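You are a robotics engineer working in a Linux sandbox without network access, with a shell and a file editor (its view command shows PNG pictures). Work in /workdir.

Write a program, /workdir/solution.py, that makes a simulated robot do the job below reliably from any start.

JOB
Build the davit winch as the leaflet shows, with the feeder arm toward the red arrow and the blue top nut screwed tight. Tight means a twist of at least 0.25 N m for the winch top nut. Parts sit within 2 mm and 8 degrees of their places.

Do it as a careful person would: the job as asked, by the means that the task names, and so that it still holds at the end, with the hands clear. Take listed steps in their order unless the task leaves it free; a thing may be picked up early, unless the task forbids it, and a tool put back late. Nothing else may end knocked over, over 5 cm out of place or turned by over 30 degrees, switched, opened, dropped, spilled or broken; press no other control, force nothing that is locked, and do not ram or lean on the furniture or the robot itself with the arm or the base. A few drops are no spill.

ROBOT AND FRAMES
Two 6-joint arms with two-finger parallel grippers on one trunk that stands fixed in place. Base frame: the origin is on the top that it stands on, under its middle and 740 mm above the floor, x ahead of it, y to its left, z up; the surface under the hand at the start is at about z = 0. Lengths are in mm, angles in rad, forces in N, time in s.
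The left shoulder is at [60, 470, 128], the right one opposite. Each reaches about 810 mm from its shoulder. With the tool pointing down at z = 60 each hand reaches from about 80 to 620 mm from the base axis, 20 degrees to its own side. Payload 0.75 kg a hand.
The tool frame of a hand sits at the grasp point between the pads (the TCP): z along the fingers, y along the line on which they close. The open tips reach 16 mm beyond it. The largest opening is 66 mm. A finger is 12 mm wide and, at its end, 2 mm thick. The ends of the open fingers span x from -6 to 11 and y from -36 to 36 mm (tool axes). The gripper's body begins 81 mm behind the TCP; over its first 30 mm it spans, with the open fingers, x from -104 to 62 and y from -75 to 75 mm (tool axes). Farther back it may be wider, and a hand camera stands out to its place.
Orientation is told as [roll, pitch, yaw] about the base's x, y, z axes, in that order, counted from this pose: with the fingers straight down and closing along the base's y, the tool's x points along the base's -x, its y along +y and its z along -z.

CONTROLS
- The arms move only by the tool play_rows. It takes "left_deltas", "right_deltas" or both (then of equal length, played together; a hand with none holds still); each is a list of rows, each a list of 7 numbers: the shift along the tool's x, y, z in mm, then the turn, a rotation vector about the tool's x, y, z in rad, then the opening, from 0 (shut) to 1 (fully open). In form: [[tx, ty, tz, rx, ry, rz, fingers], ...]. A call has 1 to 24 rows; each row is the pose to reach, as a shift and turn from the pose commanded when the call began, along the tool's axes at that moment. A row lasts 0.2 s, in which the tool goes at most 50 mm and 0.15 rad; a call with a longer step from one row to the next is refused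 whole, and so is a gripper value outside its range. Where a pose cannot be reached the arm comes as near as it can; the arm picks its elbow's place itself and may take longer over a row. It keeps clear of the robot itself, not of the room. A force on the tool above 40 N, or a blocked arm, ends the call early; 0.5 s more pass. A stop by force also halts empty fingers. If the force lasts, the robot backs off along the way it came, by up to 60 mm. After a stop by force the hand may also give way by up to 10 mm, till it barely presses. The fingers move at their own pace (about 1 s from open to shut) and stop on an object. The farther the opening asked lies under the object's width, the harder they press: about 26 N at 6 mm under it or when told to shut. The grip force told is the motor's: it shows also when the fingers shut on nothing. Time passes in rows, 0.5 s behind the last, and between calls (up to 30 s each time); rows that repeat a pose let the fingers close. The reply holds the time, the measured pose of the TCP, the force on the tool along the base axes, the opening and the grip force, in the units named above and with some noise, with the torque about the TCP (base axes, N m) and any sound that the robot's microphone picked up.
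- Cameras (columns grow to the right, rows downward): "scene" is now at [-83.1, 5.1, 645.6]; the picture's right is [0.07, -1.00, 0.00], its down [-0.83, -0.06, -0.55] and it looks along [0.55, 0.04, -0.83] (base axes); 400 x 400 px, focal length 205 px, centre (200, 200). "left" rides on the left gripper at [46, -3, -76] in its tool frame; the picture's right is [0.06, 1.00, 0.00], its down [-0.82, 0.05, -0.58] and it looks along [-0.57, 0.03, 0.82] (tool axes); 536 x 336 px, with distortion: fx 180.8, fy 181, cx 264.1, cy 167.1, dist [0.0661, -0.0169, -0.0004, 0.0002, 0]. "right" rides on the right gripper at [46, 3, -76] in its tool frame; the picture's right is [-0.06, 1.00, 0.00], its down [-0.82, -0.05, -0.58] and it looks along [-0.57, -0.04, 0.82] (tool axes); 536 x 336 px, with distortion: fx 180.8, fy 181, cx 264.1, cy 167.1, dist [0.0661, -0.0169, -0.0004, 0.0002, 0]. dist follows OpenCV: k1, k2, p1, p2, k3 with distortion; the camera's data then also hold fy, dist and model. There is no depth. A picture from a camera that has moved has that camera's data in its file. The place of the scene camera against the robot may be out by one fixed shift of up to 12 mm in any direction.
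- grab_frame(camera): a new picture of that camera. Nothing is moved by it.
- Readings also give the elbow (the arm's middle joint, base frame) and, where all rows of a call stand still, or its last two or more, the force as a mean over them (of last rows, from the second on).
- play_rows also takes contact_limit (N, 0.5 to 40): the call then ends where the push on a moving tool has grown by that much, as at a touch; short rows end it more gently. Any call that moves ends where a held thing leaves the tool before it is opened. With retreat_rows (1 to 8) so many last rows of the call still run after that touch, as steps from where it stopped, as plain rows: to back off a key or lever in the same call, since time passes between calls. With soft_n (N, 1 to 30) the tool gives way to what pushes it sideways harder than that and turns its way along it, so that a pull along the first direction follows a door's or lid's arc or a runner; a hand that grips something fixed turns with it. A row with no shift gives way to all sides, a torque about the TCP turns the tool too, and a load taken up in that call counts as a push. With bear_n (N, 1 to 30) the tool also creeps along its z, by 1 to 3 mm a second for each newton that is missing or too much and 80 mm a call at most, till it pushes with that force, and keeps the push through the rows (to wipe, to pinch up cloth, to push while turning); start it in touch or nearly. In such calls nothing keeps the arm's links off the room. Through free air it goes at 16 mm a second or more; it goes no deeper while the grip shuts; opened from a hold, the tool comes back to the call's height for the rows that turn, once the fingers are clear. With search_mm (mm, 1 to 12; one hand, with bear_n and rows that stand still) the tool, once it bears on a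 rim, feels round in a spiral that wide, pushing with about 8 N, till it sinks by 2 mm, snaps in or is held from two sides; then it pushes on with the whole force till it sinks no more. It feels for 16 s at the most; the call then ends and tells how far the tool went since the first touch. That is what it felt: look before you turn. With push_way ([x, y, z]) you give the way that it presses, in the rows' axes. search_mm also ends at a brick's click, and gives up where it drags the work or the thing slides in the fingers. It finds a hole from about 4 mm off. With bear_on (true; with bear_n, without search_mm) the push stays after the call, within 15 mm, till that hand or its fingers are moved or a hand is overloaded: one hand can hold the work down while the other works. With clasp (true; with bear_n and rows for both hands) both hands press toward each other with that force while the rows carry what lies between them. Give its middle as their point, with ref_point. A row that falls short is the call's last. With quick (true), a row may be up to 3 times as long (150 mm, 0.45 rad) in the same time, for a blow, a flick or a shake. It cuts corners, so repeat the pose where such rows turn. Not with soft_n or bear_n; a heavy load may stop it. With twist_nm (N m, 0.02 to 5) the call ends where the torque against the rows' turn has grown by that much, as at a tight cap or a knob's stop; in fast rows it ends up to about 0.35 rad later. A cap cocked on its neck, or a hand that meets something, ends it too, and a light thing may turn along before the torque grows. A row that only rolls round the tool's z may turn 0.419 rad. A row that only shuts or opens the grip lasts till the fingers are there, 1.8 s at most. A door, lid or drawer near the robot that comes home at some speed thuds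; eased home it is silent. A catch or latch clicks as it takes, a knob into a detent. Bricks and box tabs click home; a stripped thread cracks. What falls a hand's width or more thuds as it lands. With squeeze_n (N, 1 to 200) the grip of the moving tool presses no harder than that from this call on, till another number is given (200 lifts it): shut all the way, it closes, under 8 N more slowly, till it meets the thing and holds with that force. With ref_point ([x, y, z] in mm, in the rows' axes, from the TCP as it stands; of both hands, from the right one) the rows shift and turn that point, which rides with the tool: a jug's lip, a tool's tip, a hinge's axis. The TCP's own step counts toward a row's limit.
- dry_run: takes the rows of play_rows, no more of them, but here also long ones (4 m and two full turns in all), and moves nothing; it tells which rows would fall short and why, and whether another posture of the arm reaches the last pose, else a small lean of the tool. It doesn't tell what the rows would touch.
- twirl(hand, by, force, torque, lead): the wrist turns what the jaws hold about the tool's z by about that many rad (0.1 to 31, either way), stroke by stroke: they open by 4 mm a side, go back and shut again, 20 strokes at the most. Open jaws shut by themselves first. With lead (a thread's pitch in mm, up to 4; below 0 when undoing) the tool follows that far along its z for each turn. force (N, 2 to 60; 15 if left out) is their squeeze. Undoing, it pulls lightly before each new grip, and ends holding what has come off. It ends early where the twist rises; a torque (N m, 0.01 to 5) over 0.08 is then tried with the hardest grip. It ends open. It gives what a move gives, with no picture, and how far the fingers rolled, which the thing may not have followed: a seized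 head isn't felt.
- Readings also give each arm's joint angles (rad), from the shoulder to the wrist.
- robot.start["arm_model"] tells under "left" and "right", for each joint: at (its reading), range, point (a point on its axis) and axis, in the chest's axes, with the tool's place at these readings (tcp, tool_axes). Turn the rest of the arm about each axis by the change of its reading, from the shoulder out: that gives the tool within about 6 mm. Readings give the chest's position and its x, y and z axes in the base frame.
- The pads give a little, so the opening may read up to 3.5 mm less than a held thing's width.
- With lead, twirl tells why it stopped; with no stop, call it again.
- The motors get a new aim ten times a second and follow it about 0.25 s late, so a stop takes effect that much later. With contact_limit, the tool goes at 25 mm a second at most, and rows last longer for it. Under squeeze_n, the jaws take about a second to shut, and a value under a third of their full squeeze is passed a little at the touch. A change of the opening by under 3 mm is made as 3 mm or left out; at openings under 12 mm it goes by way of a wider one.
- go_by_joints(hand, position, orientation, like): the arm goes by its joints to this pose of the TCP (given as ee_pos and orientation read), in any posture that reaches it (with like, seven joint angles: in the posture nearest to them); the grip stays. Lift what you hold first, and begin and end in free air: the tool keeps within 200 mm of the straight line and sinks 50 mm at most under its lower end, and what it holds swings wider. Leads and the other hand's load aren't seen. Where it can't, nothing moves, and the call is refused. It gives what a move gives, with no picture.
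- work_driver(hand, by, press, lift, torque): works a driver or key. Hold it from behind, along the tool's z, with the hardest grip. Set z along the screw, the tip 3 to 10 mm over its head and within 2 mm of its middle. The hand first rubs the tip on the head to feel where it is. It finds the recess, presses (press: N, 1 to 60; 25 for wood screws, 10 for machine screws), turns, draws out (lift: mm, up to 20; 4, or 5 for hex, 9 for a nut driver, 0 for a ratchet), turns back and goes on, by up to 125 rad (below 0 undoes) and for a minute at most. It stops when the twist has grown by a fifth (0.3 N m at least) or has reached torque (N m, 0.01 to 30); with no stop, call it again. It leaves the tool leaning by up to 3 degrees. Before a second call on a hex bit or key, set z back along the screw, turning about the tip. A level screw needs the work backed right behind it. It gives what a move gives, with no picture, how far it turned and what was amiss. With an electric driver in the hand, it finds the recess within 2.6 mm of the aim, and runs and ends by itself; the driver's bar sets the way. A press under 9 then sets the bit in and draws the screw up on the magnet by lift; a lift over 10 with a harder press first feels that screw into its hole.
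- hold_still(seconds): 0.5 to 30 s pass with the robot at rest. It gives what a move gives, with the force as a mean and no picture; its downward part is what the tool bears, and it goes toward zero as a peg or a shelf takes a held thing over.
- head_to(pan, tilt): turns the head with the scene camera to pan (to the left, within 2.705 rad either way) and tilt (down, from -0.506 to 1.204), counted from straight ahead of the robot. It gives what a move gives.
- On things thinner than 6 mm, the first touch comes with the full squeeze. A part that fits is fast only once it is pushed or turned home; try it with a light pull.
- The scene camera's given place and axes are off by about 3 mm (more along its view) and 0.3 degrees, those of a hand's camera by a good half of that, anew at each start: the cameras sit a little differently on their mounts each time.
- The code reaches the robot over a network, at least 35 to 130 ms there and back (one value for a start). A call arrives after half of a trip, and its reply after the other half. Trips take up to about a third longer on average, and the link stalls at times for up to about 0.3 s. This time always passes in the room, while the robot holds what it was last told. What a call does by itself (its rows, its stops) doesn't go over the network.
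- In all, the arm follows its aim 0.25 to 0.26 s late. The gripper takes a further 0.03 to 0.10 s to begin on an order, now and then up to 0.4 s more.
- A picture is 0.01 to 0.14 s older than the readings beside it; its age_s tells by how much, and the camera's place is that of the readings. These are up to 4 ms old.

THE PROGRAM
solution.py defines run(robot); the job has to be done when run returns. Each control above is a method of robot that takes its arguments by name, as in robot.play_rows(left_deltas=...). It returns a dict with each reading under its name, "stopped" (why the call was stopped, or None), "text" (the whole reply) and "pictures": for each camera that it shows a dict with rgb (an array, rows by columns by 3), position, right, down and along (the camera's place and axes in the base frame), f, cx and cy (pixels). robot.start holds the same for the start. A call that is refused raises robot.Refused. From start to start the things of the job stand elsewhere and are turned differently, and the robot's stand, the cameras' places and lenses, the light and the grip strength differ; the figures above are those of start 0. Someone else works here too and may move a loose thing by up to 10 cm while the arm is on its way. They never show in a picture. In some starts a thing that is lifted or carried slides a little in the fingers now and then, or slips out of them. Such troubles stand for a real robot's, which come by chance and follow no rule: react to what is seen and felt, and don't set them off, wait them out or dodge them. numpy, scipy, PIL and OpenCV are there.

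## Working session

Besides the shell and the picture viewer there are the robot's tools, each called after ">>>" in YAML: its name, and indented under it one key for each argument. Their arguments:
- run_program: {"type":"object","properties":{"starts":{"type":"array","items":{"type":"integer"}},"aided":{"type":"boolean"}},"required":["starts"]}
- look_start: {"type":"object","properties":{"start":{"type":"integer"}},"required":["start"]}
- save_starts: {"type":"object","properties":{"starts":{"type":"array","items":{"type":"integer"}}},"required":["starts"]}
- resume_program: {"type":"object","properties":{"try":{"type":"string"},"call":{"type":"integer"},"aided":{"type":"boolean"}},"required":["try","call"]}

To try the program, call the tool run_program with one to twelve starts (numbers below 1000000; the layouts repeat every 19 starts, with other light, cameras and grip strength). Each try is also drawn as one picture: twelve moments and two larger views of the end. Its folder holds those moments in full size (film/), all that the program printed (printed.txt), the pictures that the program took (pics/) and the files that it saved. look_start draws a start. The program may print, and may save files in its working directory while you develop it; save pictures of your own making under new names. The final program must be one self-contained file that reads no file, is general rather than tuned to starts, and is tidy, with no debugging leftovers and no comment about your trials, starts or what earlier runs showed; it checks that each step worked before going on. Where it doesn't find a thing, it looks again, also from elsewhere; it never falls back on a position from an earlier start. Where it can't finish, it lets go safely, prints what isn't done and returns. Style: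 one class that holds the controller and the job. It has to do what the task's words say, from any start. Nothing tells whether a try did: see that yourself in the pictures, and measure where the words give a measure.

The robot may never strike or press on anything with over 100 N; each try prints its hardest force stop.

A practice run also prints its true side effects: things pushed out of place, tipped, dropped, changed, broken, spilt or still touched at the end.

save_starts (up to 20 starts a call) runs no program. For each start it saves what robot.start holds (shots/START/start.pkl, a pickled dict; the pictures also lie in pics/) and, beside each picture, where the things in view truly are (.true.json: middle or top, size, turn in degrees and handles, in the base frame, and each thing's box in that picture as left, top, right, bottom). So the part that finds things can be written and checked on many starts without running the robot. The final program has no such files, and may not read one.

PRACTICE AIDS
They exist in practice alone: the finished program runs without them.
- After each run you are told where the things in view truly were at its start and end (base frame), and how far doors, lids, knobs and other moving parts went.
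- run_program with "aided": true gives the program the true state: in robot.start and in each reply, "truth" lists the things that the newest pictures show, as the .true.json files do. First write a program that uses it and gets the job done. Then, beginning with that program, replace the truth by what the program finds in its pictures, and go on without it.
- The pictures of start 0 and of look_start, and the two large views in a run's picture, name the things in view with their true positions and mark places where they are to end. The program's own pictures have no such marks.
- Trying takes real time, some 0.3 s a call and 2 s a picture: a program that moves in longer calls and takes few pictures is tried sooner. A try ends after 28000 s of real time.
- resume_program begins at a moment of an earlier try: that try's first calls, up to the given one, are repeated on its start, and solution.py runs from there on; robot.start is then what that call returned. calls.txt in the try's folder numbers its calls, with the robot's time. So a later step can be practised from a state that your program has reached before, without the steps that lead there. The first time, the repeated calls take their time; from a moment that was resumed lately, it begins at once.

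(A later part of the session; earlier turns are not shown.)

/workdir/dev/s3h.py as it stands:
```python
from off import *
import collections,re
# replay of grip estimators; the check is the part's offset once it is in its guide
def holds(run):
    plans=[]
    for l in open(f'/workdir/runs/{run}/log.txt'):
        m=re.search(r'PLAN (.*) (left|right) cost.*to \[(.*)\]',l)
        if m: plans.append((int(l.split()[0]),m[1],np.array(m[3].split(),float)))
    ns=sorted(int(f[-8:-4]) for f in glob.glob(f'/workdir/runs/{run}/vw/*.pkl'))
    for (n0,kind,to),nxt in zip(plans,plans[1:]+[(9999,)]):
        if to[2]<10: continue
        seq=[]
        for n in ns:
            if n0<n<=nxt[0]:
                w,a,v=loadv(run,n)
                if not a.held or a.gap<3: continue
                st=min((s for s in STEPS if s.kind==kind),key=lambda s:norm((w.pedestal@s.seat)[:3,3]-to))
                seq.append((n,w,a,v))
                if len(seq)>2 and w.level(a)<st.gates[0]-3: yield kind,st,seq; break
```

```bash
cd /workdir; cat dev/harness.py; cat dev/build.py; cat dev/ed.py; cat dev/p2.py
```

```text
import sys,pickle,time,os,traceback,copy
np.set_printoptions(precision=2,suppress=True,linewidth=200)
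OPT=eval('dict(%s)'%CFG)
class Proxy:
    press=told=0
    def __init__(s,r,n=0): s.r=r; s.start=r.start; s.Refused=r.Refused; s.n=n; s.t=0; s.view=None
    def __getattr__(s,k):
        def f(**kw):
            try: rep=getattr(s.r,k)(**kw)
            except s.Refused as e: log('REFUSED',k,str(e)[:300]); raise
            s.press=max(s.press,float(str(rep.get('hardest press of base, trunk or arm so far','0')).split()[0]))
            if s.press>s.told: s.told=s.press; log('PRESS',s.press)
            for a in rep:
                if 'sound' in a or 'heard' in a or 'micro' in a: log('SOUND',a,rep[a])
            s.n+=1; s.t=rep.get('t',s.t)
            o={a:b for a,b in kw.items() if 'deltas' not in a and a!='camera'}
            if k=='go_by_joints': log('   regain',kw['hand'],np.round(np.array(rep[kw['hand']+'_ee_pos'])-kw['position'],1),rep['stopped'] or '')
            elif k!='grab_frame' and (o or rep.get('stopped') or 'short' in rep['text'] or 'note' in rep['text'].lower()):
                keys=[a for a in rep if a not in('stopped','text','pictures')]
                log('   CALL',k,{a:(np.round(b,2).tolist() if isinstance(b,list) else b) for a,b in o.items()},'| stopped:',rep.get('stopped'),'|',' '.join(l for l in rep['text'].split('\n') if not any(l.startswith(a+':') for a in keys)))
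            return rep
        return f
P=None
def log(*a):
    with open('log.txt','a') as f: print('%4d %4.0f'%(P.n,P.t),*a,file=f)
    if a[0].startswith(('END','FAIL')): print(P.n,P.t,*a)
_fit=fit_outline
def fit_outline(view,outline,*a,**k):
    r=_fit(view,outline,*a,**k)
    if hasattr(view,'marks'): view.marks.append((r.pose,outline(inverse(r.pose)[:3,3]),r.support,view.blind.copy(),r.count))
    return r
_observe=observe
def observe(arm,view,outline,place,spread,*a,**k):
    r=_observe(arm,view,outline,place,spread,*a,**k); observe.last=r; observe.support=view.marks[-1][2] if getattr(view,'marks',None) else 0
    return r
def flush():
    v=P.view; P.view=None
    if v is None or not OPT.get('draw',1): return
    sc=3; im=cv2.resize(v.rgb,None,fx=sc,fy=sc,interpolation=cv2.INTER_CUBIC); im=(255*(im/255.)**.7).astype(np.uint8)
    for i,(M,e,sup,v.blind,_) in enumerate(v.marks):
        if len(v.marks)>8 and sup<.5: continue
        Q=apply(M,e[:,:3]); uv=project(v,Q); ok=(Q[:,2]>15)&in_sight(v,uv)
        for u in uv[ok]: cv2.circle(im,tuple(np.round(((u+.5)*sc-.5)*4).astype(int).tolist()),3,[(0,255,255),(255,0,255),(255,255,0),(0,255,0)][i%4],-1,cv2.LINE_AA,2)
    os.makedirs('ov',exist_ok=True); cv2.imwrite('ov/%04d.jpg'%v.n,im[::-1,::-1,::-1],[1,88])
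def deg(a): return np.round(np.degrees(a),1)
class Dev(Winch):
    def snap(s,name):
        d={k:v for k,v in s.__dict__.items() if k not in('robot',)}; d['reply']={k:v for k,v in s.reply.items() if k!='pictures'}
        os.makedirs('st',exist_ok=True); pickle.dump((P.n,d),open('st/%s.pkl'%name,'wb')); log('SNAP',name)
    def look(s,arm):
        flush(); v=super().look(arm); v.marks=[]; v.n=P.n; P.view=v
        if OPT.get('keep',1):
            os.makedirs('vw',exist_ok=True); d={k:x for k,x in s.__dict__.items() if k not in('robot','reply')}
            pickle.dump((d,arm.name,{k:x for k,x in v.__dict__.items() if k not in('soft','blind')}),open('vw/%04d.pkl'%P.n,'wb'))
        return v
    ped=''
    def sight_pedestal(s,arm,view,first=None):
        a=s.tool(arm); ok=super().sight_pedestal(arm,view,first); r=observe.last
        s.ped='ped %s'%('%.2f/%d odd %.1f d %s'%(r.support,r.count,r.oddness,(s.tool(arm)-a)[:3,3].round(1)) if r else 'none %.2f'%observe.support)
        if not arm.held and s.floor!=MAT: log('  ',arm.name,s.ped)
        return ok
    def settle(s,arm,view,part,fit):
        a=part.place; t=s.tool(arm); super().settle(arm,view,part,fit)
        log('   part %.2f/%d odd %.1f'%(fit.support,fit.count,fit.oddness),'at',part.place[:2,3].round(1),deg(yaw_of(part.place)),'moved',(part.place-a)[:2,3].round(1),'arm',(s.tool(arm)-t)[:3,3].round(1),'|',s.ped)
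    def nudge(s,arm,goal,point,*a,**k):
        r=super().nudge(arm,goal,point,*a,**k); t=s.tool(arm)
        if not s.quiet: log('   nudge z %.1f miss'%apply(goal,point)[2],(apply(t,point)-apply(goal,point)).round(1),deg(to_vector(t@inverse(goal))[3:]))
        return r
    def straight(s,arm,goal,*a,**k):
        r=super().straight(arm,goal,*a,**k); t=s.tool(arm)
        log('   straight z %.1f miss'%goal[2,3],(t-goal)[:3,3].round(1),deg(to_vector(t@inverse(goal))[3:]),'F',s.reply[arm.name+'_force']); return r
    def travel(s,arm,goal,*a,**k):
        r=super().travel(arm,goal,*a,**k); log('   travel',arm.name,goal[:3,3].round(),'miss',(s.tool(arm)-goal)[:3,3].round(1)); return r
    def set_gap(s,arm,gap,**k):
        super().set_gap(arm,gap,**k); log('   gap',round(gap,1),'->',arm.gap,s.reply[arm.name+'_grasp_force'])
    def watch(s,arm,*a,**k):
        g=arm.grip; s.ped=''
        try: return super().watch(arm,*a,**k)
        finally:
            M=inverse(getattr(s,'goal',s.pedestal))@s.tool(arm)@arm.grip
            log('   watch',['%.2f/%d'%(m[2],m[4]) for m in P.view.marks[:-1]] if P.view else '','dgrip',(arm.grip-g)[:3,3].round(1),deg(to_vector(arm.grip@inverse(g))[3:]),'off',M[:3,3].round(1),deg(to_vector(M)[3:]),'|',s.ped)
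    def feel(s,arm,*a,**k):
        t=s.tool(arm); r=super().feel(arm,*a,**k); log('   FELT',(s.tool(arm)-t)[:3,3].round(1),'level %.1f'%s.level(arm),'F',s.reply[arm.name+'_force']); return r
    def follow(s,arm,path,pace=1.0,learn=True,**k):
        q0,c0,l0=arm.q,joints_for(arm,arm.command),arm.lags.copy(); r=super().follow(arm,path,pace,learn,**k)
        with open('lags.pkl','ab') as f: pickle.dump(dict(n=P.n,arm=arm.name,q0=q0,c0=c0,q=arm.q,c=joints_for(arm,arm.command),path=np.array(path),lags=l0,ok=r,learn=learn,held=arm.held and arm.held.kind,F=s.reply[arm.name+'_force']),f)
        return r
    def lower(s,arm,goal,level,*a,**k):
        s.quiet=1
        try: super().lower(arm,goal,level,*a,**k)
        finally: s.quiet=0
        M=inverse(goal)@s.tool(arm)@arm.grip
        log('   lower %.1f -> %.1f'%(level,s.level(arm)),M[:2,3].round(1),deg(to_vector(M)[3:]),'F',np.round(s.reply[arm.name+'_force']))
    quiet=0
    def next_leg(s,step):
        t=time.time(); l=super().next_leg(step); part=l.part; s.goal=l.goal
        k=link_clearance(s.room(),l.arm,joints_for(l.arm,shifted(grasp_pose(part.form,part.place,l.hold,l.tilt),-l.arm.errors[FOOT])))
        log('PLAN',part.kind,l.arm.name,'cost %.1f link %.0f tilt'%(l.cost,k),deg(l.tilt),'yaw',deg(wrap(yaw_of(part.place)+l.hold.yaw)),deg(wrap(yaw_of(l.goal)+l.hold.yaw)),'from',part.place[:2,3].round(),'to',l.goal[:3,3].round(),'%.1fs'%(time.time()-t)); return l
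    def pass_gate(s,arm,goal,gate,*a):
        r=super().pass_gate(arm,goal,gate,*a)
        if not r: log('RETRY gate',gate)
        return r
    def press_home(s,arm,goal,*a):
        r=super().press_home(arm,goal,*a)
        if not r: log('RETRY home')
        return r
    def put(s,arm,goal,*a,**k):
        s.goal=goal; return super().put(arm,goal,*a,**k)
    def seen_at(s,arm,part,place):
        r=super().seen_at(arm,part,place); m=P.view.marks[-1]
        log('SEEN' if r else 'UNSEEN',part.kind,'%.2f/%d'%(m[2],m[4]),(inverse(place)@P.view.camera@m[0])[:3,3].round(1),s.ped); return r
    def recover(s,leg,part):
        log('SETBACK',part.kind,sys.exc_info()[1]); s.snap('r%04d'%P.n); r=super().recover(leg,part); log('RECOVERED',r); return r
    def roll(s,arm,angle,*a,**k):
        q=arm.q[5]; r=super().roll(arm,angle,*a,**k)
        log('   roll %.2f did %.2f'%(angle,arm.q[5]-q),r,'tip',((s.tool(arm)-s.pedestal)[:3,3]-15.5*UP).round(1),'lean',deg(lean_of(s.tool(arm)@pose(POINTING_DOWN))),'twist %.2f'%s.twist(arm),'gap',arm.gap); return r
    def pull_tight(s,arm,idle):
        s.tw=[]; r=super().pull_tight(arm,idle); log('TIGHT',r,np.round(s.tw,2),'gap',arm.gap); return r
    tw=[]
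    def twist(s,arm):
        t=super().twist(arm); s.tw.append(t); return t
    def tighten(s,nut):
        s.k=18; s.snap('18'); super().tighten(nut)
    def fit(s,step):
        s.k=[st is step for st in STEPS].index(True); s.snap('%02d'%s.k); super().fit(step)
    def survey(s,*a,**k):
        n=len(s.loose); r=super().survey(*a,**k)
        for p in s.loose[n:]: log('   found',p.kind,p.place[:2,3].round(1),deg(yaw_of(p.place)),'%.2f'%p.score)
        return r
    def calibrate(s,arm,*a):
        super().calibrate(arm,*a); log('CAL',arm.name,(arm.errors[:11]*1000).round(),arm.errors[11:14].round(1),'ped',s.pedestal[:2,3].round(1),deg(yaw_of(s.pedestal)),'leaflet',s.leaflet[:2,3].round())
def run(robot):
    global P
    P=Proxy(robot); t0=time.time()
    try:
        if 'resume' in OPT:
            x=pickle.load(open('/workdir/runs/'+OPT['resume'],'rb'))
            P.n,d=x if len(x)==2 else (int(OPT['resume'][-8:-4]),dict(x[0],reply={}))
            w=Dev.__new__(Dev); w.__dict__.update(d); w.robot=P
            for p in w.loose+w.fitted: p.form=SHAPES[p.kind]
            if 'code' in OPT: globals()['w']=w; exec(open('/workdir/dev/'+OPT['code']).read(),globals()); return
            for k in range(OPT.get('first',w.k),OPT.get('upto',18)): w.fit(STEPS[k])
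            if OPT.get('upto',18)==18: w.tighten(w.fitted[-1])
            w.leave()
        else: Dev(P).build()
    except Exception as e: log('TRACE',traceback.format_exc()[-1500:]); log('FAIL',repr(e))
    finally: flush(); log('END wall %.0f'%(time.time()-t0))
import sys,glob,re
src=''.join(''.join(l for l in open(f) if '#DEV' not in l) for f in sorted(glob.glob('/workdir/src/[a-z]_*.py')))
open('/workdir/dev/built.py','w').write(src)
if 'final' in sys.argv: open('/workdir/solution.py','w').write(src)
else: open('/workdir/solution.py','w').write(src+'\n\nCFG=%r\n'%(sys.argv[1] if len(sys.argv)>1 else '')+open('/workdir/dev/harness.py').read())
def sub(f,a,b):
    f='/workdir/'+f; s=open(f).read(); assert s.count(a)==1,(f,a,s.count(a)); open(f,'w').write(s.replace(a,b))
def between(f,a,b,new):
    f='/workdir/'+f; s=open(f).read(); i=s.index(a); j=s.index(b,i) if b else len(s); open(f,'w').write(s[:i]+new+s[j:])
from off import *
from built import *
import built
from t4 import TRUE
class R: Refused=KeyError
class Stub(Winch):
    def regain(s,arm): pass
    def play(s,arm,poses,**k): arm.command=poses[-1]; return True
    def follow(s,arm,path,pace=1.,learn=True,**k):
        room=s.room(arm.held)
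        for q in path: s.minlink=min(s.minlink,link_clearance(room,arm,q))
        s.dist+=np.abs(np.diff(np.vstack([arm.q,path]),axis=0)).max(1).sum()
        arm.q=np.array(path[-1]); arm.command=arm.read=forward(arm,arm.q)[0]; return True
    def nudge(s,arm,goal,point,learn=True): return s.straight(arm,goal)
    def set_gap(s,arm,gap): arm.opening=gap; arm.gap=gap or s.width-1.5
    def look(s,arm): return None
    def sight_pedestal(s,*a): return True
    def spot_again(s,*a): return True
    def follow_part(s,*a): pass
    def watch(s,*a,**k): pass
    def seen_at(s,*a): return True
    def lower(s,arm,goal,level,guided=True):
        s.body=min(s.body,(clearance(s.room(arm.held),apply(s.carrying(arm,goal,max(level,goal[2,3])),HAND_BODY)),arm.held.kind)); super().lower(arm,goal,max(level,goal[2,3]),guided)
    body=(99,'')
    def travel(s,arm,goal):
        t=time.time(); super().travel(arm,goal); s.slow=max(s.slow,time.time()-t)
    def next_leg(s,step):
        l=super().next_leg(step); part=l.part; s.width=l.hold.width; k=link_clearance(s.room(),l.arm,joints_for(l.arm,shifted(grasp_pose(part.form,part.place,l.hold,l.tilt),-l.arm.errors[FOOT])))
        s.txt.append('%s%s:%s%.0f/%.1f'%('' if l.gates else 'RELAY ',part.kind[:5],l.arm.name[0],np.degrees(l.tilt),l.cost)+('(%.0f)'%k if k<20 else '')); return l
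    def survey(s,*a): pass
    def recover(s,leg,part): s.failed=(leg,part); raise Setback('stub')
def mk(n,rng=None):
    r=R(); r.start=pickle.load(open(f'/workdir/shots/{n}/start.pkl','rb')); w=Stub(r)
    v=make_view(r.start['pictures']['scene']); M,m=spot_pedestal(v,(350,0),300,np.radians([45])); w.mat=spot_mat(v,M); L,_=spot_leaflet(v,w.mat)
    off=np.r_[rng.uniform(-10,10,2),0] if rng else np.zeros(3)
    w.leaflet=shifted(L,PED[:3,3]-M[:3,3]+off); w.pedestal=shifted(PED,off); w.floor=MAT
    for a in w.arms: a.errors[FOOT]=off
    for k,x,y in TRUE:
        f=SHAPES[k]; w.loose.append(Record(kind=k,form=f,holder=f.holder,place=upright(np.array([x,y,f.rests])+off,math.pi/4)))
    w.txt=[]; w.minlink=99; w.dist=0; w.slow=0
    return w
if __name__=='__main__':
  for n in map(int,sys.argv[1:]):
    t=time.time(); w=mk(n,np.random.default_rng(n))
    for a in w.arms: w.park(a)
    try:
        for st in STEPS: w.fit(st)
        a,y,k=w.plan_strokes(159); w.use(a); w.travel(a,w.over_nut(y,184)); w.txt.append('stroke %s %.1f'%(a.name,k)); w.leave()
    except Setback as e: w.txt.append('FAIL %s'%e)
    print(n,w.body,w.leaflet[:2,3].round(),'link %.0f dist %.0f slow %.1f t %.0f'%(w.minlink,w.dist,w.slow,time.time()-t),' '.join(w.txt),flush=True)
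```

```bash
cd /workdir; ls runs | tr '\n' ' '; echo; for s in 15 25; do echo == $s; awk '/PLAN spindle/{f=1} f' runs/020_start$s/log.txt | head -60 | cut -c1-210; done
```

```text
002_start1 003_start9 004_start9 005_start9 006_start4 007_start4 008_start14 008_start3 008_start5 009_start0 010_start0 011_start0 012_start0 013_start0 014_start0 014_start1 014_start14 014_start3 014_start4 014_start8 015_start4 016_start4 017_start4 018_start4 019_start0 019_start1 019_start11 019_start14 019_start2 019_start3 019_start4 019_start5 019_start6 019_start8 020_start13 020_start15 020_start16 020_start20 020_start22 020_start25 020_start7 020_start9 
== 15
 569  715 PLAN spindle left cost 3.3 link 77 tilt 10.0 yaw -70.0 -54.5 from [185.  29.] to [361.  75.  76.] 1.5s
 570  721    travel left [185.  28. 163.] miss [ 2.2 -2.1  0.3]
 571  721    part 0.79/113 odd 0.5 at [185.5  28.9] 0.0 moved [ 0.4 -0.3] arm [-0.  0. -0.] | ped 0.97/65 odd 1.0 d [-0.3  0.3 -0.5]
 572  723    straight z 130.7 miss [ 1.9 -0.6  0.3] [-0.2 -0.2  0.3] F [0.5, -1.9, 4.4]
 572  723    nudge z 118.9 miss [ 2.  -0.6  0.3] [-0.2 -0.2  0.3]
 573  723    part 0.84/123 odd 0.9 at [185.5  29. ] 0.0 moved [-0.  0.] arm [ 0.   0.  -0.2] | ped 0.95/60 odd 0.8 d [-0.1  0.3 -0.4]
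 574  724    nudge z 105.4 miss [ 1.  -0.2  0.6] [-0.2 -0.1  0.1]
 575  724    part 0.85/126 odd 0.8 at [185.5  29.1] 0.0 moved [0.  0.1] arm [ 0.  -0.  -0.1] | ped 0.97/58 odd 0.5 d [ 0.   0.1 -0.3]
 576  726    nudge z 101.4 miss [-0.8 -1.2 -0. ] [ 0.   0.3 -0.1]
 577  726    part 0.81/119 odd 0.9 at [185.6  29.1] 0.0 moved [0.1 0. ] arm [-0.1 -0.   0. ] | ped 0.97/56 odd 0.8 d [-0.1  0.1 -0.1]
 578  728    gap 0 -> 20.7 33.1
 579  730    straight z 162.3 miss [ 0.7  1.1 -2.7] [ 0.3 -0.1 -0.3] F [-0.7, -0.8, -8.4]
 580  730    watch ['0.22/14', '0.49/32', '0.66/43'] dgrip [2.  1.2 2.6] [-0.6  1.9 -1.3] off [-180.5    6.7  -22.9] [  2.5  -0.1 -14.4] | ped 0.96/66 odd 0.7 d [-0.1  0.3 -0.2]
 581  733    travel left [360.  75. 293.] miss [ 1.3 -1.8 -0.7]
 582  733    watch ['0.42/27', '0.52/34'] dgrip [-1.   0.1  0.2] [-0.  -0.4  0. ] off [ -0.1  -2.5 110.1] [-0.3  0.  -0.1] | ped 0.90/69 odd 0.6 d [ 0.  -0.2  0.2]
 584  735    watch ['0.52/34', '0.58/38'] dgrip [0. 0. 0.] [0. 0. 0.] off [-0.5  1.5 94. ] [ 0.1 -0.   0.4] | ped 0.91/53 odd 0.3 d [ 0.  0. -0.]
 584  735    lower 171.0 -> 169.5 [-0.5  1.5] [ 0.1 -0.   0.4] F [  9. -13.   3.]
 586  736    watch ['0.54/35', '0.69/45'] dgrip [ 1.8 -0.  -0.2] [-0.  1.  0.] off [-1.2  3.  89.7] [1.1 0.3 0. ] | ped 1.00/45 odd 0.4 d [-0.  -0.   0.1]
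 586  736    lower 166.5 -> 165.2 [-1.2  3. ] [1.1 0.3 0. ] F [  9. -12.   5.]
 588  738    watch ['0.60/39', '0.66/43'] dgrip [0. 0. 0.] [0. 0. 0.] off [-0.3  1.5 86.8] [ 0.2 -0.1  0.1] | ped 0.98/44 odd 0.3 d [-0.1 -0.   0.2]
 588  738    lower 163.0 -> 162.3 [-0.3  1.5] [ 0.2 -0.1  0.1] F [ 12. -18.   9.]
 590  739    watch ['0.56/32'] dgrip [0. 0. 0.] [0. 0. 0.] off [-0.   0.8 82.1] [-0.  -0.1  0.5] | ped 0.96/43 odd 0.4 d [-0.  -0.1 -0.1]
 590  739    lower 156.0 -> 157.6 [-0.   0.8] [-0.  -0.1  0.5] F [ 11. -16.   9.]
 591  742    straight z 188.7 miss [-0.3  1.6 33.1] [-3.1 -2.6 -0.1] F [1.1, 0.1, 20.8]
 592  742    watch ['0.34/12'] dgrip [0. 0. 0.] [0. 0. 0.] off [ 2.9 -5.1 39.6] [-3.7 -1.7 -0.1] | ped 0.94/31 odd 0.4 d [-0.1 -0.1 -0.2]
 592  742    lower 81.5 -> 115.1 [ 2.9 -5.1] [-3.7 -1.7 -0.1] F [ 1.  0. 21.]
 593  744    straight z 180.7 miss [ 1.8 -0.7 15.8] [-1.4 -0.9  0.1] F [-1.0, 2.0, 17.1]
 594  744    watch ['0.10/2', '0.20/5'] dgrip [0. 0. 0.] [0. 0. 0.] off [ 2.  -3.9 14. ] [-1.6 -0.5  0.1] | ped none 1.00
 594  744    lower 73.5 -> 89.5 [ 2.  -3.9] [-1.6 -0.5  0.1] F [-1.  2. 17.]
 596  745    watch ['0.32/6'] dgrip [0. 0. 0.] [0. 0. 0.] off [-0.5  1.8  4.4] [0.  0.2 0. ] | ped 1.00/32 odd 0.6 d [ 0.2  0.1 -0.2]
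 596  745    lower 70.5 -> 79.9 [-0.5  1.8] [0.  0.2 0. ] F [-4.  5. 15.]
 597  762    CALL play_rows {'bear_n': 5, 'push_way': [0.15, -0.02, 0.99], 'search_mm': 3} | stopped: None | 
 598  763    regain left [-0.1 -0.1  0. ] 
 599  763    watch ['0.37/7'] dgrip [0. 0. 0.] [0. 0. 0.] off [-0.5  1.9  0.1] [1.7 0.7 1. ] | ped 1.00/31 odd 0.4 d [0.  0.1 0.2]
 599  763    FELT [ 1.7 -2.6 -4.3] level 75.6 F [-1.1, 0.9, 7.8]
 601  765    gap 22.6 -> 23.1 0.1
 602  766    straight z 207.9 miss [ 0.5 -0.9  1.4] [-0.3 -0.1 -0.1] F [-8.7, 11.8, -6.6]
 603  766 UNSEEN spindle 0.00/0 [-0.   0.1 -0.3] ped 0.84/31 odd 0.3 d [-0.   0.1 -0.1]
 604  768    travel left [360.  80. 288.] miss [ 1.4  1.3 -0.6]
 605  768 SEEN spindle 0.49/21 [-0.2 -0.3  0.4] ped 1.00/47 odd 0.2 d [ 0.  -0.   0.1]
 605  768 SNAP 17
 605  768 PLAN top nut left cost 13.6 link 6 tilt 44.0 yaw -17.8 -107.8 from [681. 243.] to [ 251. -104.    9.] 3.6s
 606  776    travel left [676. 245.  80.] miss [0.4 1.2 4.3]
 607  776    part 1.00/73 odd 0.5 at [680.  244.2] 15.1 moved [-1.1  1.2] arm [ 0.1 -0.   0.2] | ped none 0.00
 608  778    straight z 47.9 miss [ 0.4 -1.3  2.5] [-0.1  0.2 -0.2] F [3.4, -2.4, 3.6]
 608  778    nudge z 37.6 miss [ 0.4 -1.3  2.5] [-0.1  0.2 -0.2]
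 609  778    part 0.99/72 odd 0.9 at [680.2 243.9] 15.2 moved [ 0.2 -0.2] arm [0.1 0.1 0.3] | ped none 0.00
 610  779    nudge z 22.6 miss [-0.  -0.5  0.9] [-0.1  0.1 -0.2]
 611  779    part 0.99/72 odd 0.5 at [680.2 243.9] 15.2 moved [-0.  -0.1] arm [0.1 0.  0. ] | ped none 0.00
 612  781    nudge z 18.6 miss [-1.5  0.6 -2.4] [ 0.2  0.4 -0.1]
 613  781    part 0.92/67 odd 0.3 at [680.2 243.8] 15.3 moved [ 0. -0.] arm [0.  0.  0.1] | ped none 0.00
 614  783    gap 0 -> 38.6 33.1
 615  785    straight z 41.4 miss [0.6 0.2 0.9] [ 0.1 -0.2 -0.1] F [0.0, 0.5, -7.6]
 616  785    watch ['1.00/59', '1.00/60'] dgrip [0. 0. 0.] [0. 0. 0.] off [-213.4  510.2   15.9] [ 0.2 -0.3 88.9] | ped none 0.00
 617  791    travel left [253. -97.  52.] miss [-1.7 -2.2 -2.3]
 618  791    watch ['0.98/58', '0.98/59'] dgrip [0. 0. 0.] [0. 0. 0.] off [ 0.9 -3.3 22.9] [ 0.1 -0.  -0.3] | ped none 0.00
 620  793    watch ['0.98/58', '0.98/60'] dgrip [0. 0. 0.] [0. 0. 0.] off [-0.2  0.2  5.1] [ 0.3  0.2 -0.2] | ped none 0.00
 620  793    lower 15.0 -> 14.1 [-0.2  0.2] [ 0.3  0.2 -0.2] F [ 2. -3.  4.]
 622  794    watch ['0.95/56'] dgrip [0. 0. 0.] [0. 0. 0.] off [-0.2  0.4  0.5] [-0.1  0.3  0.2] | ped none 0.00
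 622  794    lower 7.0 -> 9.5 [-0.2  0.4] [-0.1  0.3  0.2] F [-6. 11.  7.]
== 25
 577  741 PLAN spindle left cost 3.3 link 77 tilt 10.0 yaw -70.0 -55.0 from [182.  37.] to [358.  81.  76.] 2.2s
 578  748    travel left [183.  37. 163.] miss [0.1 0.9 0.7]
 579  748    part 0.85/121 odd 0.7 at [182.2  36.9] 0.0 moved [-0.1 -0.5] arm [ 0.   0.  -0.1] | ped 0.91/59 odd 0.9 d [-0.4 -0.2 -0.2]
 580  750    straight z 130.7 miss [ 1.  -0.5  0.5] [ 0.1 -0.1  0.2] F [0.3, -0.3, 3.6]
 580  750    nudge z 118.9 miss [ 1.  -0.5  0.5] [ 0.1 -0.1  0.2]
 581  750    part 0.83/122 odd 0.4 at [182.2  36.9] 0.0 moved [ 0. -0.] arm [-0.  0. -0.] | ped 0.94/58 odd 0.8 d [-0.2 -0.2 -0.2]
 582  751    nudge z 105.4 miss [-0.5  0.3  0.3] [ 0.2  0.1 -0.2]
 583  751    part 0.79/118 odd 0.6 at [182.3  36.9] 0.0 moved [0. 0.] arm [-0.  0.  0.] | ped 0.95/54 odd 0.5 d [ 0.  -0.1 -0.1]
 584  753    nudge z 101.4 miss [-1.5 -0.2  0.6] [-0.2  0.2 -0.2]
 585  753    part 0.89/131 odd 0.5 at [182.2  36.9] 0.0 moved [-0. -0.] arm [0. 0. 0.] | ped 0.96/53 odd 0.9 d [-0.  -0.2 -0.1]
 586  755    gap 0 -> 20.7 30.7
 587  756    straight z 161.1 miss [0.3 1.9 0.3] [ 0.3 -0.1  0.3] F [1.8, -2.5, -7.2]
 588  756    watch ['0.17/11', '0.36/24', '0.64/42'] dgrip [3.1 1.3 0.4] [-0.8  2.7 -2. ] off [-181.1    8.   -19.8] [  2.8   0.2 -12.7] | ped 0.95/62 odd 0.6 d [ 0.  -0.1 -0.2]
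 589  759    travel left [357.  82. 292.] miss [-0.1 -1.2 -1.5]
 590  759    watch ['0.35/23', '0.42/27', '0.61/39'] dgrip [0. 0. 0.] [0. 0. 0.] off [ -0.4  -1.4 109.3] [ 0.1  0.  -0.1] | ped 0.87/60 odd 0.4 d [ 0.1 -0.1  0.1]
 592  761    watch ['0.35/23', '0.47/30'] dgrip [0. 0. 0.] [0. 0. 0.] off [-1.2  0.9 93.3] [ 0.1  0.  -0.4] | ped 0.94/50 odd 0.5 d [-0.1 -0.1  0.1]
 592  761    lower 171.0 -> 168.8 [-1.2  0.9] [ 0.1  0.  -0.4] F [ 12. -15.   8.]
 594  762    watch ['0.40/26', '0.52/33'] dgrip [ 2.1  0.  -1.4] [-0.   1.8 -0. ] off [-1.7  2.1 90.9] [ 1.7  0.5 -0.2] | ped 1.00/44 odd 0.5 d [ 0.1  0.1 -0. ]
 594  762    lower 166.5 -> 166.4 [-1.7  2.1] [ 1.7  0.5 -0.2] F [ 10. -11.   4.]
 596  764    watch ['0.47/30', '0.61/40'] dgrip [ 1.   0.  -0.4] [-0.   0.7 -0. ] off [-0.5  1.5 86.6] [ 1.1  0.2 -0.3] | ped 1.00/37 odd 0.4 d [ 0.1  0.1 -0. ]
 596  764    lower 163.0 -> 162.1 [-0.5  1.5] [ 1.1  0.2 -0.3] F [ 12. -16.   7.]
 598  766    watch ['0.55/36'] dgrip [0. 0. 0.] [0. 0. 0.] off [-0.5  0.7 83.7] [-0.2 -0.2  0. ] | ped 1.00/36 odd 0.3 d [ 0.  -0.1  0.1]
 598  766    lower 156.0 -> 159.2 [-0.5  0.7] [-0.2 -0.2  0. ] F [ 11. -13.   8.]
 599  783    CALL play_rows {'bear_n': 5, 'push_way': [0.31, 0.04, 0.95], 'search_mm': 3} | stopped: None | 
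 600  784    regain left [-0.1  0.2 -0.1] 
 601  784    watch ['0.47/27'] dgrip [0. 0. 0.] [0. 0. 0.] off [ 1.7 -3.2 81.1] [-2.8 -1.3  2. ] | ped 0.73/30 odd 0.3 d [-0.  -0.1  0.2]
 601  784    FELT [-0.1  0.9 -2.9] level 156.6 F [-0.9, -0.7, 8.3]
 602  786    straight z 186.6 miss [ 1.  -0.9 19.8] [-2.2 -1.8 -0.1] F [-1.8, 0.9, 20.1]
 603  786    watch ['0.26/7', '0.35/9'] dgrip [0. 0. 0.] [0. 0. 0.] off [ 3.  -6.4 26.3] [-2.6 -1.1 -0.1] | ped none 1.00
 603  786    lower 81.5 -> 101.8 [ 3.  -6.4] [-2.6 -1.1 -0.1] F [-2.  1. 20.]
 605  788    watch ['0.12/2', '0.18/3'] dgrip [0. 0. 0.] [0. 0. 0.] off [ 0.8 -1.1 -1.4] [-1.6 -0.5 -0. ] | ped none 0.08
 605  788    lower 73.5 -> 74.1 [ 0.8 -1.1] [-1.6 -0.5 -0. ] F [-0.  1. 20.]
 606  789 SOUND heard thud
 607  790    gap 22.7 -> 23.1 0.1
 608  792    straight z 206.3 miss [ 0.1 -0.4  1.2] [0.1 0.2 0. ] F [0.8, -2.1, -5.3]
 609  792 UNSEEN spindle 0.35/15 [ 0.3 -0.1  0.1] ped none 1.00
 610  794    travel left [356.  87. 287.] miss [1.4 1.5 1.7]
 611  794 SEEN spindle 0.53/23 [ 0.4 -0.6  1.7] ped 1.00/48 odd 0.2 d [-0.   0.1  0.1]
 611  794 SNAP 17
 611  794 PLAN top nut left cost 15.1 link 4 tilt 44.0 yaw -19.4 -49.4 from [680. 247.] to [247. -96.   9.] 4.0s
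 612  801    travel left [675. 249.  80.] miss [ 0.8  0.6 -0.2]
 613  801    part 1.00/73 odd 0.6 at [679.2 246.9] 15.0 moved [-1.1 -0.3] arm [-0.1  0.1 -0.3] | ped none 0.00
 614  803    straight z 47.9 miss [ 0.9  1.  -0.2] [ 0.1 -0.  -0.2] F [1.5, -0.2, 3.7]
 614  803    nudge z 37.6 miss [ 0.9  1.  -0.2] [ 0.1 -0.  -0.2]
 615  803    part 0.96/70 odd 0.3 at [679.2 246.9] 15.0 moved [0. 0.] arm [-0. -0.  0.] | ped none 0.00
 616  805    nudge z 22.6 miss [-0.7 -0.4  0.1] [ 0.1 -0.  -0.3]
 617  805    part 0.95/69 odd 0.4 at [679.1 246.9] 15.0 moved [-0.1  0. ] arm [ 0.  0. -0.] | ped none 0.00
 618  806    nudge z 18.6 miss [-0.6  1.1 -1.3] [0.3 0.1 0.1]
 619  806    part 0.90/66 odd 0.9 at [679. 247.] 15.1 moved [-0.1  0.1] arm [-0.1 -0.  -0.4] | ped none 0.00
 620  808    gap 0 -> 38.7 31.0
 621  810    straight z 41.8 miss [0.7 0.  0.4] [-0.  0. -0.] F [0.8, -1.1, -6.3]
 622  810    watch ['0.93/53', '0.98/56'] dgrip [0. 0. 0.] [0. 0. 0.] off [327.4 444.8  14.8] [-0.1 -0.1 30.6] | ped none 0.00
 623  816    travel left [243. -91.  53.] miss [-1.2 -1.1 -1.2]
 624  816    watch ['0.89/51', '0.95/54'] dgrip [0. 0. 0.] [0. 0. 0.] off [-0.4 -1.5 24.2] [ 0.  -0.1 -0.2] | ped none 1.00
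 626  818    watch ['0.91/52', '1.00/57'] dgrip [-0.2 -0.  -0.2] [0.  0.2 0. ] off [-1.  -0.8  5.4] [ 0.1  0.1 -0.3] | ped none 1.00
 626  818    lower 15.0 -> 14.4 [-1.  -0.8] [ 0.1  0.1 -0.3] F [ 0. -2.  4.]
 628  820    watch ['1.00/57'] dgrip [0. 0. 0.] [0. 0. 0.] off [-0.6 -1.1  0. ] [-0.1 -0.2  0. ] | ped none 0.43
 628  820    lower 7.0 -> 9.0 [-0.6 -1.1] [-0.1 -0.2  0. ] F [-1.  4.  7.]
 630  822    gap 52.7 -> 52.8 0.0
 631  823    straight z 53.0 miss [ 0.7 -0.   0.2] [-0.2 -0.1  0.2] F [0.2, -2.4, -6.6]
```

```bash
cd /workdir; awk '/PLAN pawl/{f++} f>=1' runs/020_start9/log.txt | head -70 | cut -c1-200; cat dev/z12.py; cat dev/s4.py; cat dev/r1.py
```

```text
  33   84 PLAN pawl right cost 4.9 link 207 tilt 36.0 yaw 31.1 31.6 from [ 169. -203.] to [334. 106.  36.] 0.5s
  34   92    travel left [390. 480. 300.] miss [ 0.9  1.1 -0.5]
  35   96    travel right [ 163. -207.   85.] miss [-0.7 -0.3  0.3]
  36   96    part 0.86/60 odd 0.6 at [ 170.  -204.1] 43.4 moved [ 0.9 -1.5] arm [-0.1 -0.2 -0.2] | ped none 0.00
  37   98    straight z 53.4 miss [ 0.5 -0.4 -0.9] [-0.3 -0.1 -0.2] F [-0.6, 1.4, 4.1]
  37   98    nudge z 42.4 miss [ 0.5 -0.5 -0.9] [-0.3 -0.1 -0.2]
  38   98    part 0.77/63 odd 1.7 at [ 170.3 -203.5] 43.8 moved [0.3 0.5] arm [-0.6 -0.1 -0.2] | ped none 0.00
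  39  100    nudge z 28.9 miss [-1.   0.3 -1.3] [-0.3 -0.2  0.1]
  40  100    part 0.85/70 odd 1.2 at [ 170.3 -203.5] 43.9 moved [-0.   0.1] arm [-0.3  0.1 -0.4] | ped none 0.00
  41  102    nudge z 24.9 miss [-1.2 -3.1 -4. ] [-0.9  0.1 -0.3]
  42  102    part 0.80/56 odd 0.6 at [ 170.4 -203.4] 44.1 moved [0.  0.1] arm [-0.   0.1 -0.1] | ped none 0.00
  43  103    nudge z 34.9 miss [-1.  -0.9 -0.5] [0.6 0.5 0.6]
  44  103    part 0.91/64 odd 1.1 at [ 170.6 -203.2] 44.5 moved [0.2 0.2] arm [-0.1  0.  -0.1] | ped none 0.00
  45  105    nudge z 28.9 miss [-0.3 -0.5 -1.1] [0.1 0.  0. ]
  46  105    part 0.84/59 odd 0.7 at [ 170.7 -203.1] 44.6 moved [0.1 0.1] arm [0.  0.  0.2] | ped none 0.00
  47  106    nudge z 24.9 miss [ 1.2 -0.1 -0. ] [-0.1 -0.5 -0.3]
  48  106    part 0.77/54 odd 0.6 at [ 170.7 -203. ] 44.8 moved [0.1 0. ] arm [-0.  -0.1 -0. ] | ped none 0.00
  49  108    gap 0 -> 8.6 20.4
  50  110    straight z 49.8 miss [-0.6 -0.4 -0.4] [-0.   0.1 -0.1] F [1.0, -0.5, -9.2]
  51  110    watch ['0.25/9', '0.80/28'] dgrip [-1.1  0.2 -0. ] [0.  0.  0.1] off [-334.5 -103.7  -12.7] [-0.   0.3 -0.8] | ped none 0.00
  52  114    travel right [328. 101.  95.] miss [ 1.4  0.3 -0.5]
  53  114    watch ['0.63/22', '0.69/24'] dgrip [0. 0. 0.] [0. 0. 0.] off [ 1.8 -0.4 31.6] [ 0.  -0.1  0.2] | ped 0.79/124 odd 1.2 d [-0.3 -0.  -0.3]
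  55  116    watch ['0.60/21', '0.69/24'] dgrip [0.1 0.  0. ] [ 0. -0.  0.] off [-0.1 -0.2 16.8] [0.2 0.  0.3] | ped 0.83/112 odd 1.1 d [-0.   0.3 -0.2]
  55  116    lower 53.2 -> 52.8 [-0.1 -0.2] [0.2 0.  0.3] F [1. 3. 4.]
  57  117    watch ['0.74/26', '0.80/28'] dgrip [0. 0. 0.] [0. 0. 0.] off [-0.7 -0.  11.2] [0.1 0.3 0.4] | ped 0.82/104 odd 0.6 d [ 0.1 -0.  -0.2]
  57  117    lower 48.7 -> 47.2 [-0.7 -0. ] [0.1 0.3 0.4] F [2. 3. 4.]
  59  119    watch ['0.83/29', '0.80/28'] dgrip [0. 0. 0.] [0. 0. 0.] off [-0.2 -0.4  9.7] [0.1 0.2 0.4] | ped 0.75/93 odd 0.3 d [-0. -0. -0.]
  59  119    lower 45.2 -> 45.7 [-0.2 -0.4] [0.1 0.2 0.4] F [-1. -1.  4.]
  61  120    watch ['0.60/15'] dgrip [0. 0. 0.] [0. 0. 0.] off [0.7 0.  5.7] [0.2 0.1 0.2] | ped 0.76/87 odd 0.7 d [-0.1 -0.1  0. ]
  61  120    lower 38.2 -> 41.7 [0.7 0. ] [0.2 0.1 0.2] F [-2. -5.  4.]
  62  138    CALL play_rows {'bear_n': 5, 'push_way': [0.61, -0.07, 0.79], 'search_mm': 3} | stopped: None | 
  63  139    regain right [ 0.1  0.1 -0.1] 
  64  139    watch ['0.40/6'] dgrip [0. 0. 0.] [0. 0. 0.] off [ 2.3 -0.7 -1. ] [ 0.4 -0.3  2.1] | ped 0.73/83 odd 0.6 d [-0.2  0.1  0.1]
  64  139    FELT [ 1.8  0.3 -6.7] level 35.0 F [-1.4, -2.5, 7.2]
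  66  141    watch ['0.60/9'] dgrip [0. 0. 0.] [0. 0. 0.] off [ 2.2 -0.7 -0.8] [ 0.1 -1.2  0.9] | ped 0.74/84 odd 0.8 d [ 0.2 -0.1 -0.2]
  66  141    lower 34.0 -> 35.2 [ 2.2 -0.7] [ 0.1 -1.2  0.9] F [2. 2. 5.]
  68  143    gap 16.1 -> 16.6 0.0
  69  145    straight z 86.1 miss [-1.  -2.5 -2.7] [-0.5  0.   0. ] F [0.3, 0.9, -6.9]
  70  145 UNSEEN pawl 0.31/16 [0.3 0.8 0.3] ped 0.85/115 odd 0.6 d [-0.2  0.  -0.1]
  71  148    travel right [306.  73. 159.] miss [-1.   0.1 -4.5]
  72  148 SEEN pawl 0.69/36 [-0.  -0.3  0.2] ped 0.90/161 odd 0.4 d [ 0.2 -0.   0.1]
  72  148 SNAP 01
  72  148 PLAN pawl right cost 6.6 link 95 tilt 44.0 yaw -44.4 135.1 from [ 212. -244.] to [385.  55.  36.] 0.3s
  73  152    travel right [ 208. -240.   85.] miss [1.  0.2 0.3]
  74  152    part 0.89/67 odd 0.5 at [ 214.1 -246.7] 45.4 moved [ 1.9 -2.3] arm [-0.  -0.   0.1] | ped none 0.00
  75  154    straight z 52.9 miss [0.8 0.  0.5] [-0.   0.3 -0.1] F [-0.4, 2.2, 4.6]
  75  154    nudge z 42.6 miss [0.8 0.  0.5] [-0.   0.3 -0.1]
  76  154    part 0.92/69 odd 0.7 at [ 214. -247.] 45.9 moved [-0.1 -0.3] arm [ 0.   0.1 -0. ] | ped none 0.00
  77  156    nudge z 29.1 miss [-0.5 -0.1 -1.2] [-0.   0.2 -0.3]
  78  156    part 0.85/64 odd 0.7 at [ 213.9 -246.9] 45.9 moved [-0.1  0.1] arm [-0.   0.1 -0.2] | ped none 0.00
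  79  158    nudge z 25.1 miss [-0.5 -0.4 -0.3] [-0.1  0.3 -0.1]
  80  158    part 0.85/64 odd 0.6 at [ 213.9 -247.1] 45.5 moved [ 0.  -0.2] arm [-0.  -0.2 -0. ] | ped none 0.00
  81  159    gap 0 -> 15.8 21.3
  82  161    straight z 48.3 miss [-0.8 -0.1  0.4] [-0.2 -0.3 -0.1] F [1.2, -0.7, -7.5]
  83  161    watch ['0.35/18', '1.00/50'] dgrip [-1.4 -0.  -0.5] [0.  0.1 0. ] off [336.3  91.9 -11.8] [  -0.     0.8 -179.6] | ped none 0.00
  85  172    travel right [389.  51.  93.] miss [ 0.1 -1.6 -1.4]
  86  172    watch ['0.58/29', '0.66/33'] dgrip [0.1 0.  0.6] [-0.  -0.6 -0. ] off [ 2.1  0.6 29.5] [-0.1 -0.5  0.1] | ped 0.79/176 odd 1.6 d [-0.   0.4 -1.3]
  88  174    watch ['0.82/41', '0.82/41'] dgrip [0. 0. 0.] [0. 0. 0.] off [-1.2  0.5 18.9] [-0.1 -0.1 -0. ] | ped 0.83/181 odd 1.1 d [ 0.3 -0.2 -0. ]
  88  174    lower 53.2 -> 54.9 [-1.2  0.5] [-0.1 -0.1 -0. ] F [-10. -11.   1.]
  90  175    watch ['0.68/34', '0.72/36'] dgrip [0. 0. 0.] [0. 0. 0.] off [ 0.4  0.5 11.8] [-0.1 -0.3  0.6] | ped 0.87/155 odd 0.8 d [ 0.1  0.  -0.2]
  90  175    lower 48.7 -> 47.8 [0.4 0.5] [-0.1 -0.3  0.6] F [-17. -16.  -2.]
  92  177    watch ['0.78/39', '0.76/38'] dgrip [0. 0. 0.] [0. 0. 0.] off [0.5 0.5 8.2] [-0.1 -0.5  0.7] | ped 0.88/122 odd 0.3 d [-0.   0.   0.1]
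  92  177    lower 45.2 -> 44.2 [0.5 0.5] [-0.1 -0.5  0.7] F [-17. -16.  -1.]
  94  179    watch ['0.78/39'] dgrip [0. 0. 0.] [0. 0. 0.] off [-4.7  0.3  8. ] [-0.2  0.8  0.6] | ped 0.90/123 odd 0.7 d [-0.1 -0.1 -0.2]
  94  179    lower 38.2 -> 44.0 [-4.7  0.3] [-0.2  0.8  0.6] F [-2. -4.  1.]
  95  196    CALL play_rows {'bear_n': 5, 'push_way': [0.69, -0.0, 0.72], 'search_mm': 3} | stopped: None | 
  96  197    regain right [-0.1 -0.2 -0.1] 
  97  197    watch ['0.46/23'] dgrip [0. 0. 0.] [0. 0. 0.] off [-8.7 -1.1  6.6] [-1.2  2.1  2.1] | ped 0.78/109 odd 2.4 d [-0.4 -0.8 -0.7]
  97  197    FELT [ 1.8  3.2 -1.5] level 42.6 F [0.6, 1.2, 6.6]
  97  197 RETRY gate 43.2
from off import *
import os
# whole pictures with the held part's outline
run=sys.argv[1]; ims=[]
for n in sys.argv[2:]:
    w,a,v=loadv(run,n); it=[]
    if a.held: it=[(inverse(a.mount)@a.grip@getattr(a,'illusion',np.eye(4)),lambda e:part_outline(a.held.form,e))]
    im=zoom(v,it,c=(264,135),h=int(os.environ.get('H',75)),S=400); cv2.putText(im,'%s %s'%(run,n),(5,20),0,.6,(255,255,0),2); ims.append(im)
sheet(ims,4)
from s3h import *
import multiprocessing as mp
def take(a,f): a.grip,a.illusion=f.grip,inverse(f.grip)@a.mount@f.pose
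def mk(s,t,reach,share=.55,gain=.3,first=.75):
    def V(w,a,v,k,guided):
        fit=kept=w.fit_grip(a,v,play_in_grip(a,.05,.001),(2,1.5))
        if k==0: a.seen=first
        if not guided:
            near=w.fit_grip(a,v,play_in_grip(a,s,t),reach)
            if near.support>max(.5,kept.support+(.1 if k else -.1)): fit=near
        if fit.support<share*a.seen:
            slid=w.fit_grip(a,v,spread_of((.2,.2,3),.003) if guided else play_in_grip(a,3,.12),(8,6,4,3,2,1.5))
            if slid.support>fit.support+gain and slid.count>=10: fit=slid
        if fit is not kept: take(a,fit)
        a.seen=(a.seen+fit.support)/2
        return fit.support
    return V
def V0(w,a,v,k,g): return 0
VS=dict(none=V0,n05=mk(.5,.01,(4,3,2,1.5)),n07w=mk(.7,.015,(6,4,3,2,1.5)),n1w=mk(1,.025,(6,4,3,2,1.5)),n1ww=mk(1,.03,(8,6,4,3,2,1.5)))
def one(d):
    run=d.split('/')[-1]; out=[]
    for kind,st,seq in holds(run):
        n,w,a,v=seq[-1]; v2=Record(**v.__dict__); v2.blind=v.blind.copy()
        blot(v2,apply(inverse(a.mount)@a.grip@a.illusion,part_points(a.held.form)),5); w.sight_pedestal(a,v2); T=w.tool(a); row=[]; sup=[]
        g0=seq[0][2].grip.copy()
        for name,V in VS.items():
            g,il,seen=g0,np.eye(4),0; ss=[]
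            for k,(n,w,a,v) in enumerate(seq[:-1]):
                a.grip,a.illusion,a.seen=g,il,seen; ss.append(V(w,a,v,k,False)); g,il,seen=a.grip,a.illusion,a.seen
            o=(T@g-w.pedestal@st.seat)[:2,3]; h=T[:2,1]/norm(T[:2,1]); row.append([o@(h[1],-h[0]),o@h,norm((g-g0)[:3,3]),np.degrees(to_vector(g@inverse(g0))[4])]); sup.append(ss)
        out.append((kind,run,n,row,sup))
    return out
if __name__=='__main__':
    R=collections.defaultdict(list)
    with mp.Pool(2) as p:
        for out in p.map(one,sorted(glob.glob('/workdir/runs/%s_start*'%sys.argv[1]))):
            for o in out: R[o[0]].append(o[1:])
    pickle.dump(dict(R),open('/tmp/s4.pkl','wb'))
    print(list(VS))
    for k,v in R.items():
        x=np.array([r[2] for r in v]); print('%-12s'%k,len(v),'x mean',x[...,0].mean(0).round(1),'rms',np.sqrt((x[...,0]**2).mean(0)).round(1),'max',abs(x[...,0]).max(0).round(1),'tilt max',abs(x[...,3]).max(0).round(1))
from off import *
def snap(run,k):
    n,d=pickle.load(open(f'/workdir/runs/{run}/st/{k}.pkl','rb')); w=Winch.__new__(Winch); w.__dict__.update(d)
    for p in w.loose+w.fitted: p.form=SHAPES[p.kind]
    return w
if __name__=='__main__':
    w=snap('019_start14','r0439'); a=w.arms[1]; room=w.room(); pts=hand_points(a.gap); t=w.tool(a)
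    for r in range(0,20,10):
        q=joints_for(a,shifted(t,r*UP-a.errors[FOOT])); print(r,q,clearance(room,apply(shifted(t,r*UP),pts)),link_clearance(room,a,q))
    w=snap('019_start6','r0054'); a=w.arms[1]; room=w.room(a.held); pts=hand_points(a.gap); t=w.tool(a)
    l=w.plan(a.held,STEPS[0]); g=w.carrying(a,l.goal,68)
    for e in (t,g):
      for r in range(0,100,30):
        q=joints_for(a,shifted(e,r*UP-a.errors[FOOT])); print(r,q,clearance(room,apply(shifted(e,r*UP),pts)),link_clearance(room,a,q))
    q0,q1=[joints_for(a,shifted(e,90*UP-a.errors[FOOT])) for e in (t,g)]
    for s in np.linspace(0,1,11):
        q=q0+s*(q1-q0); T=shifted(forward(a,q)[0],a.errors[FOOT]); print(T[:3,3].round(),round(clearance(room,apply(T,pts))),round(link_clearance(room,a,q)))
```

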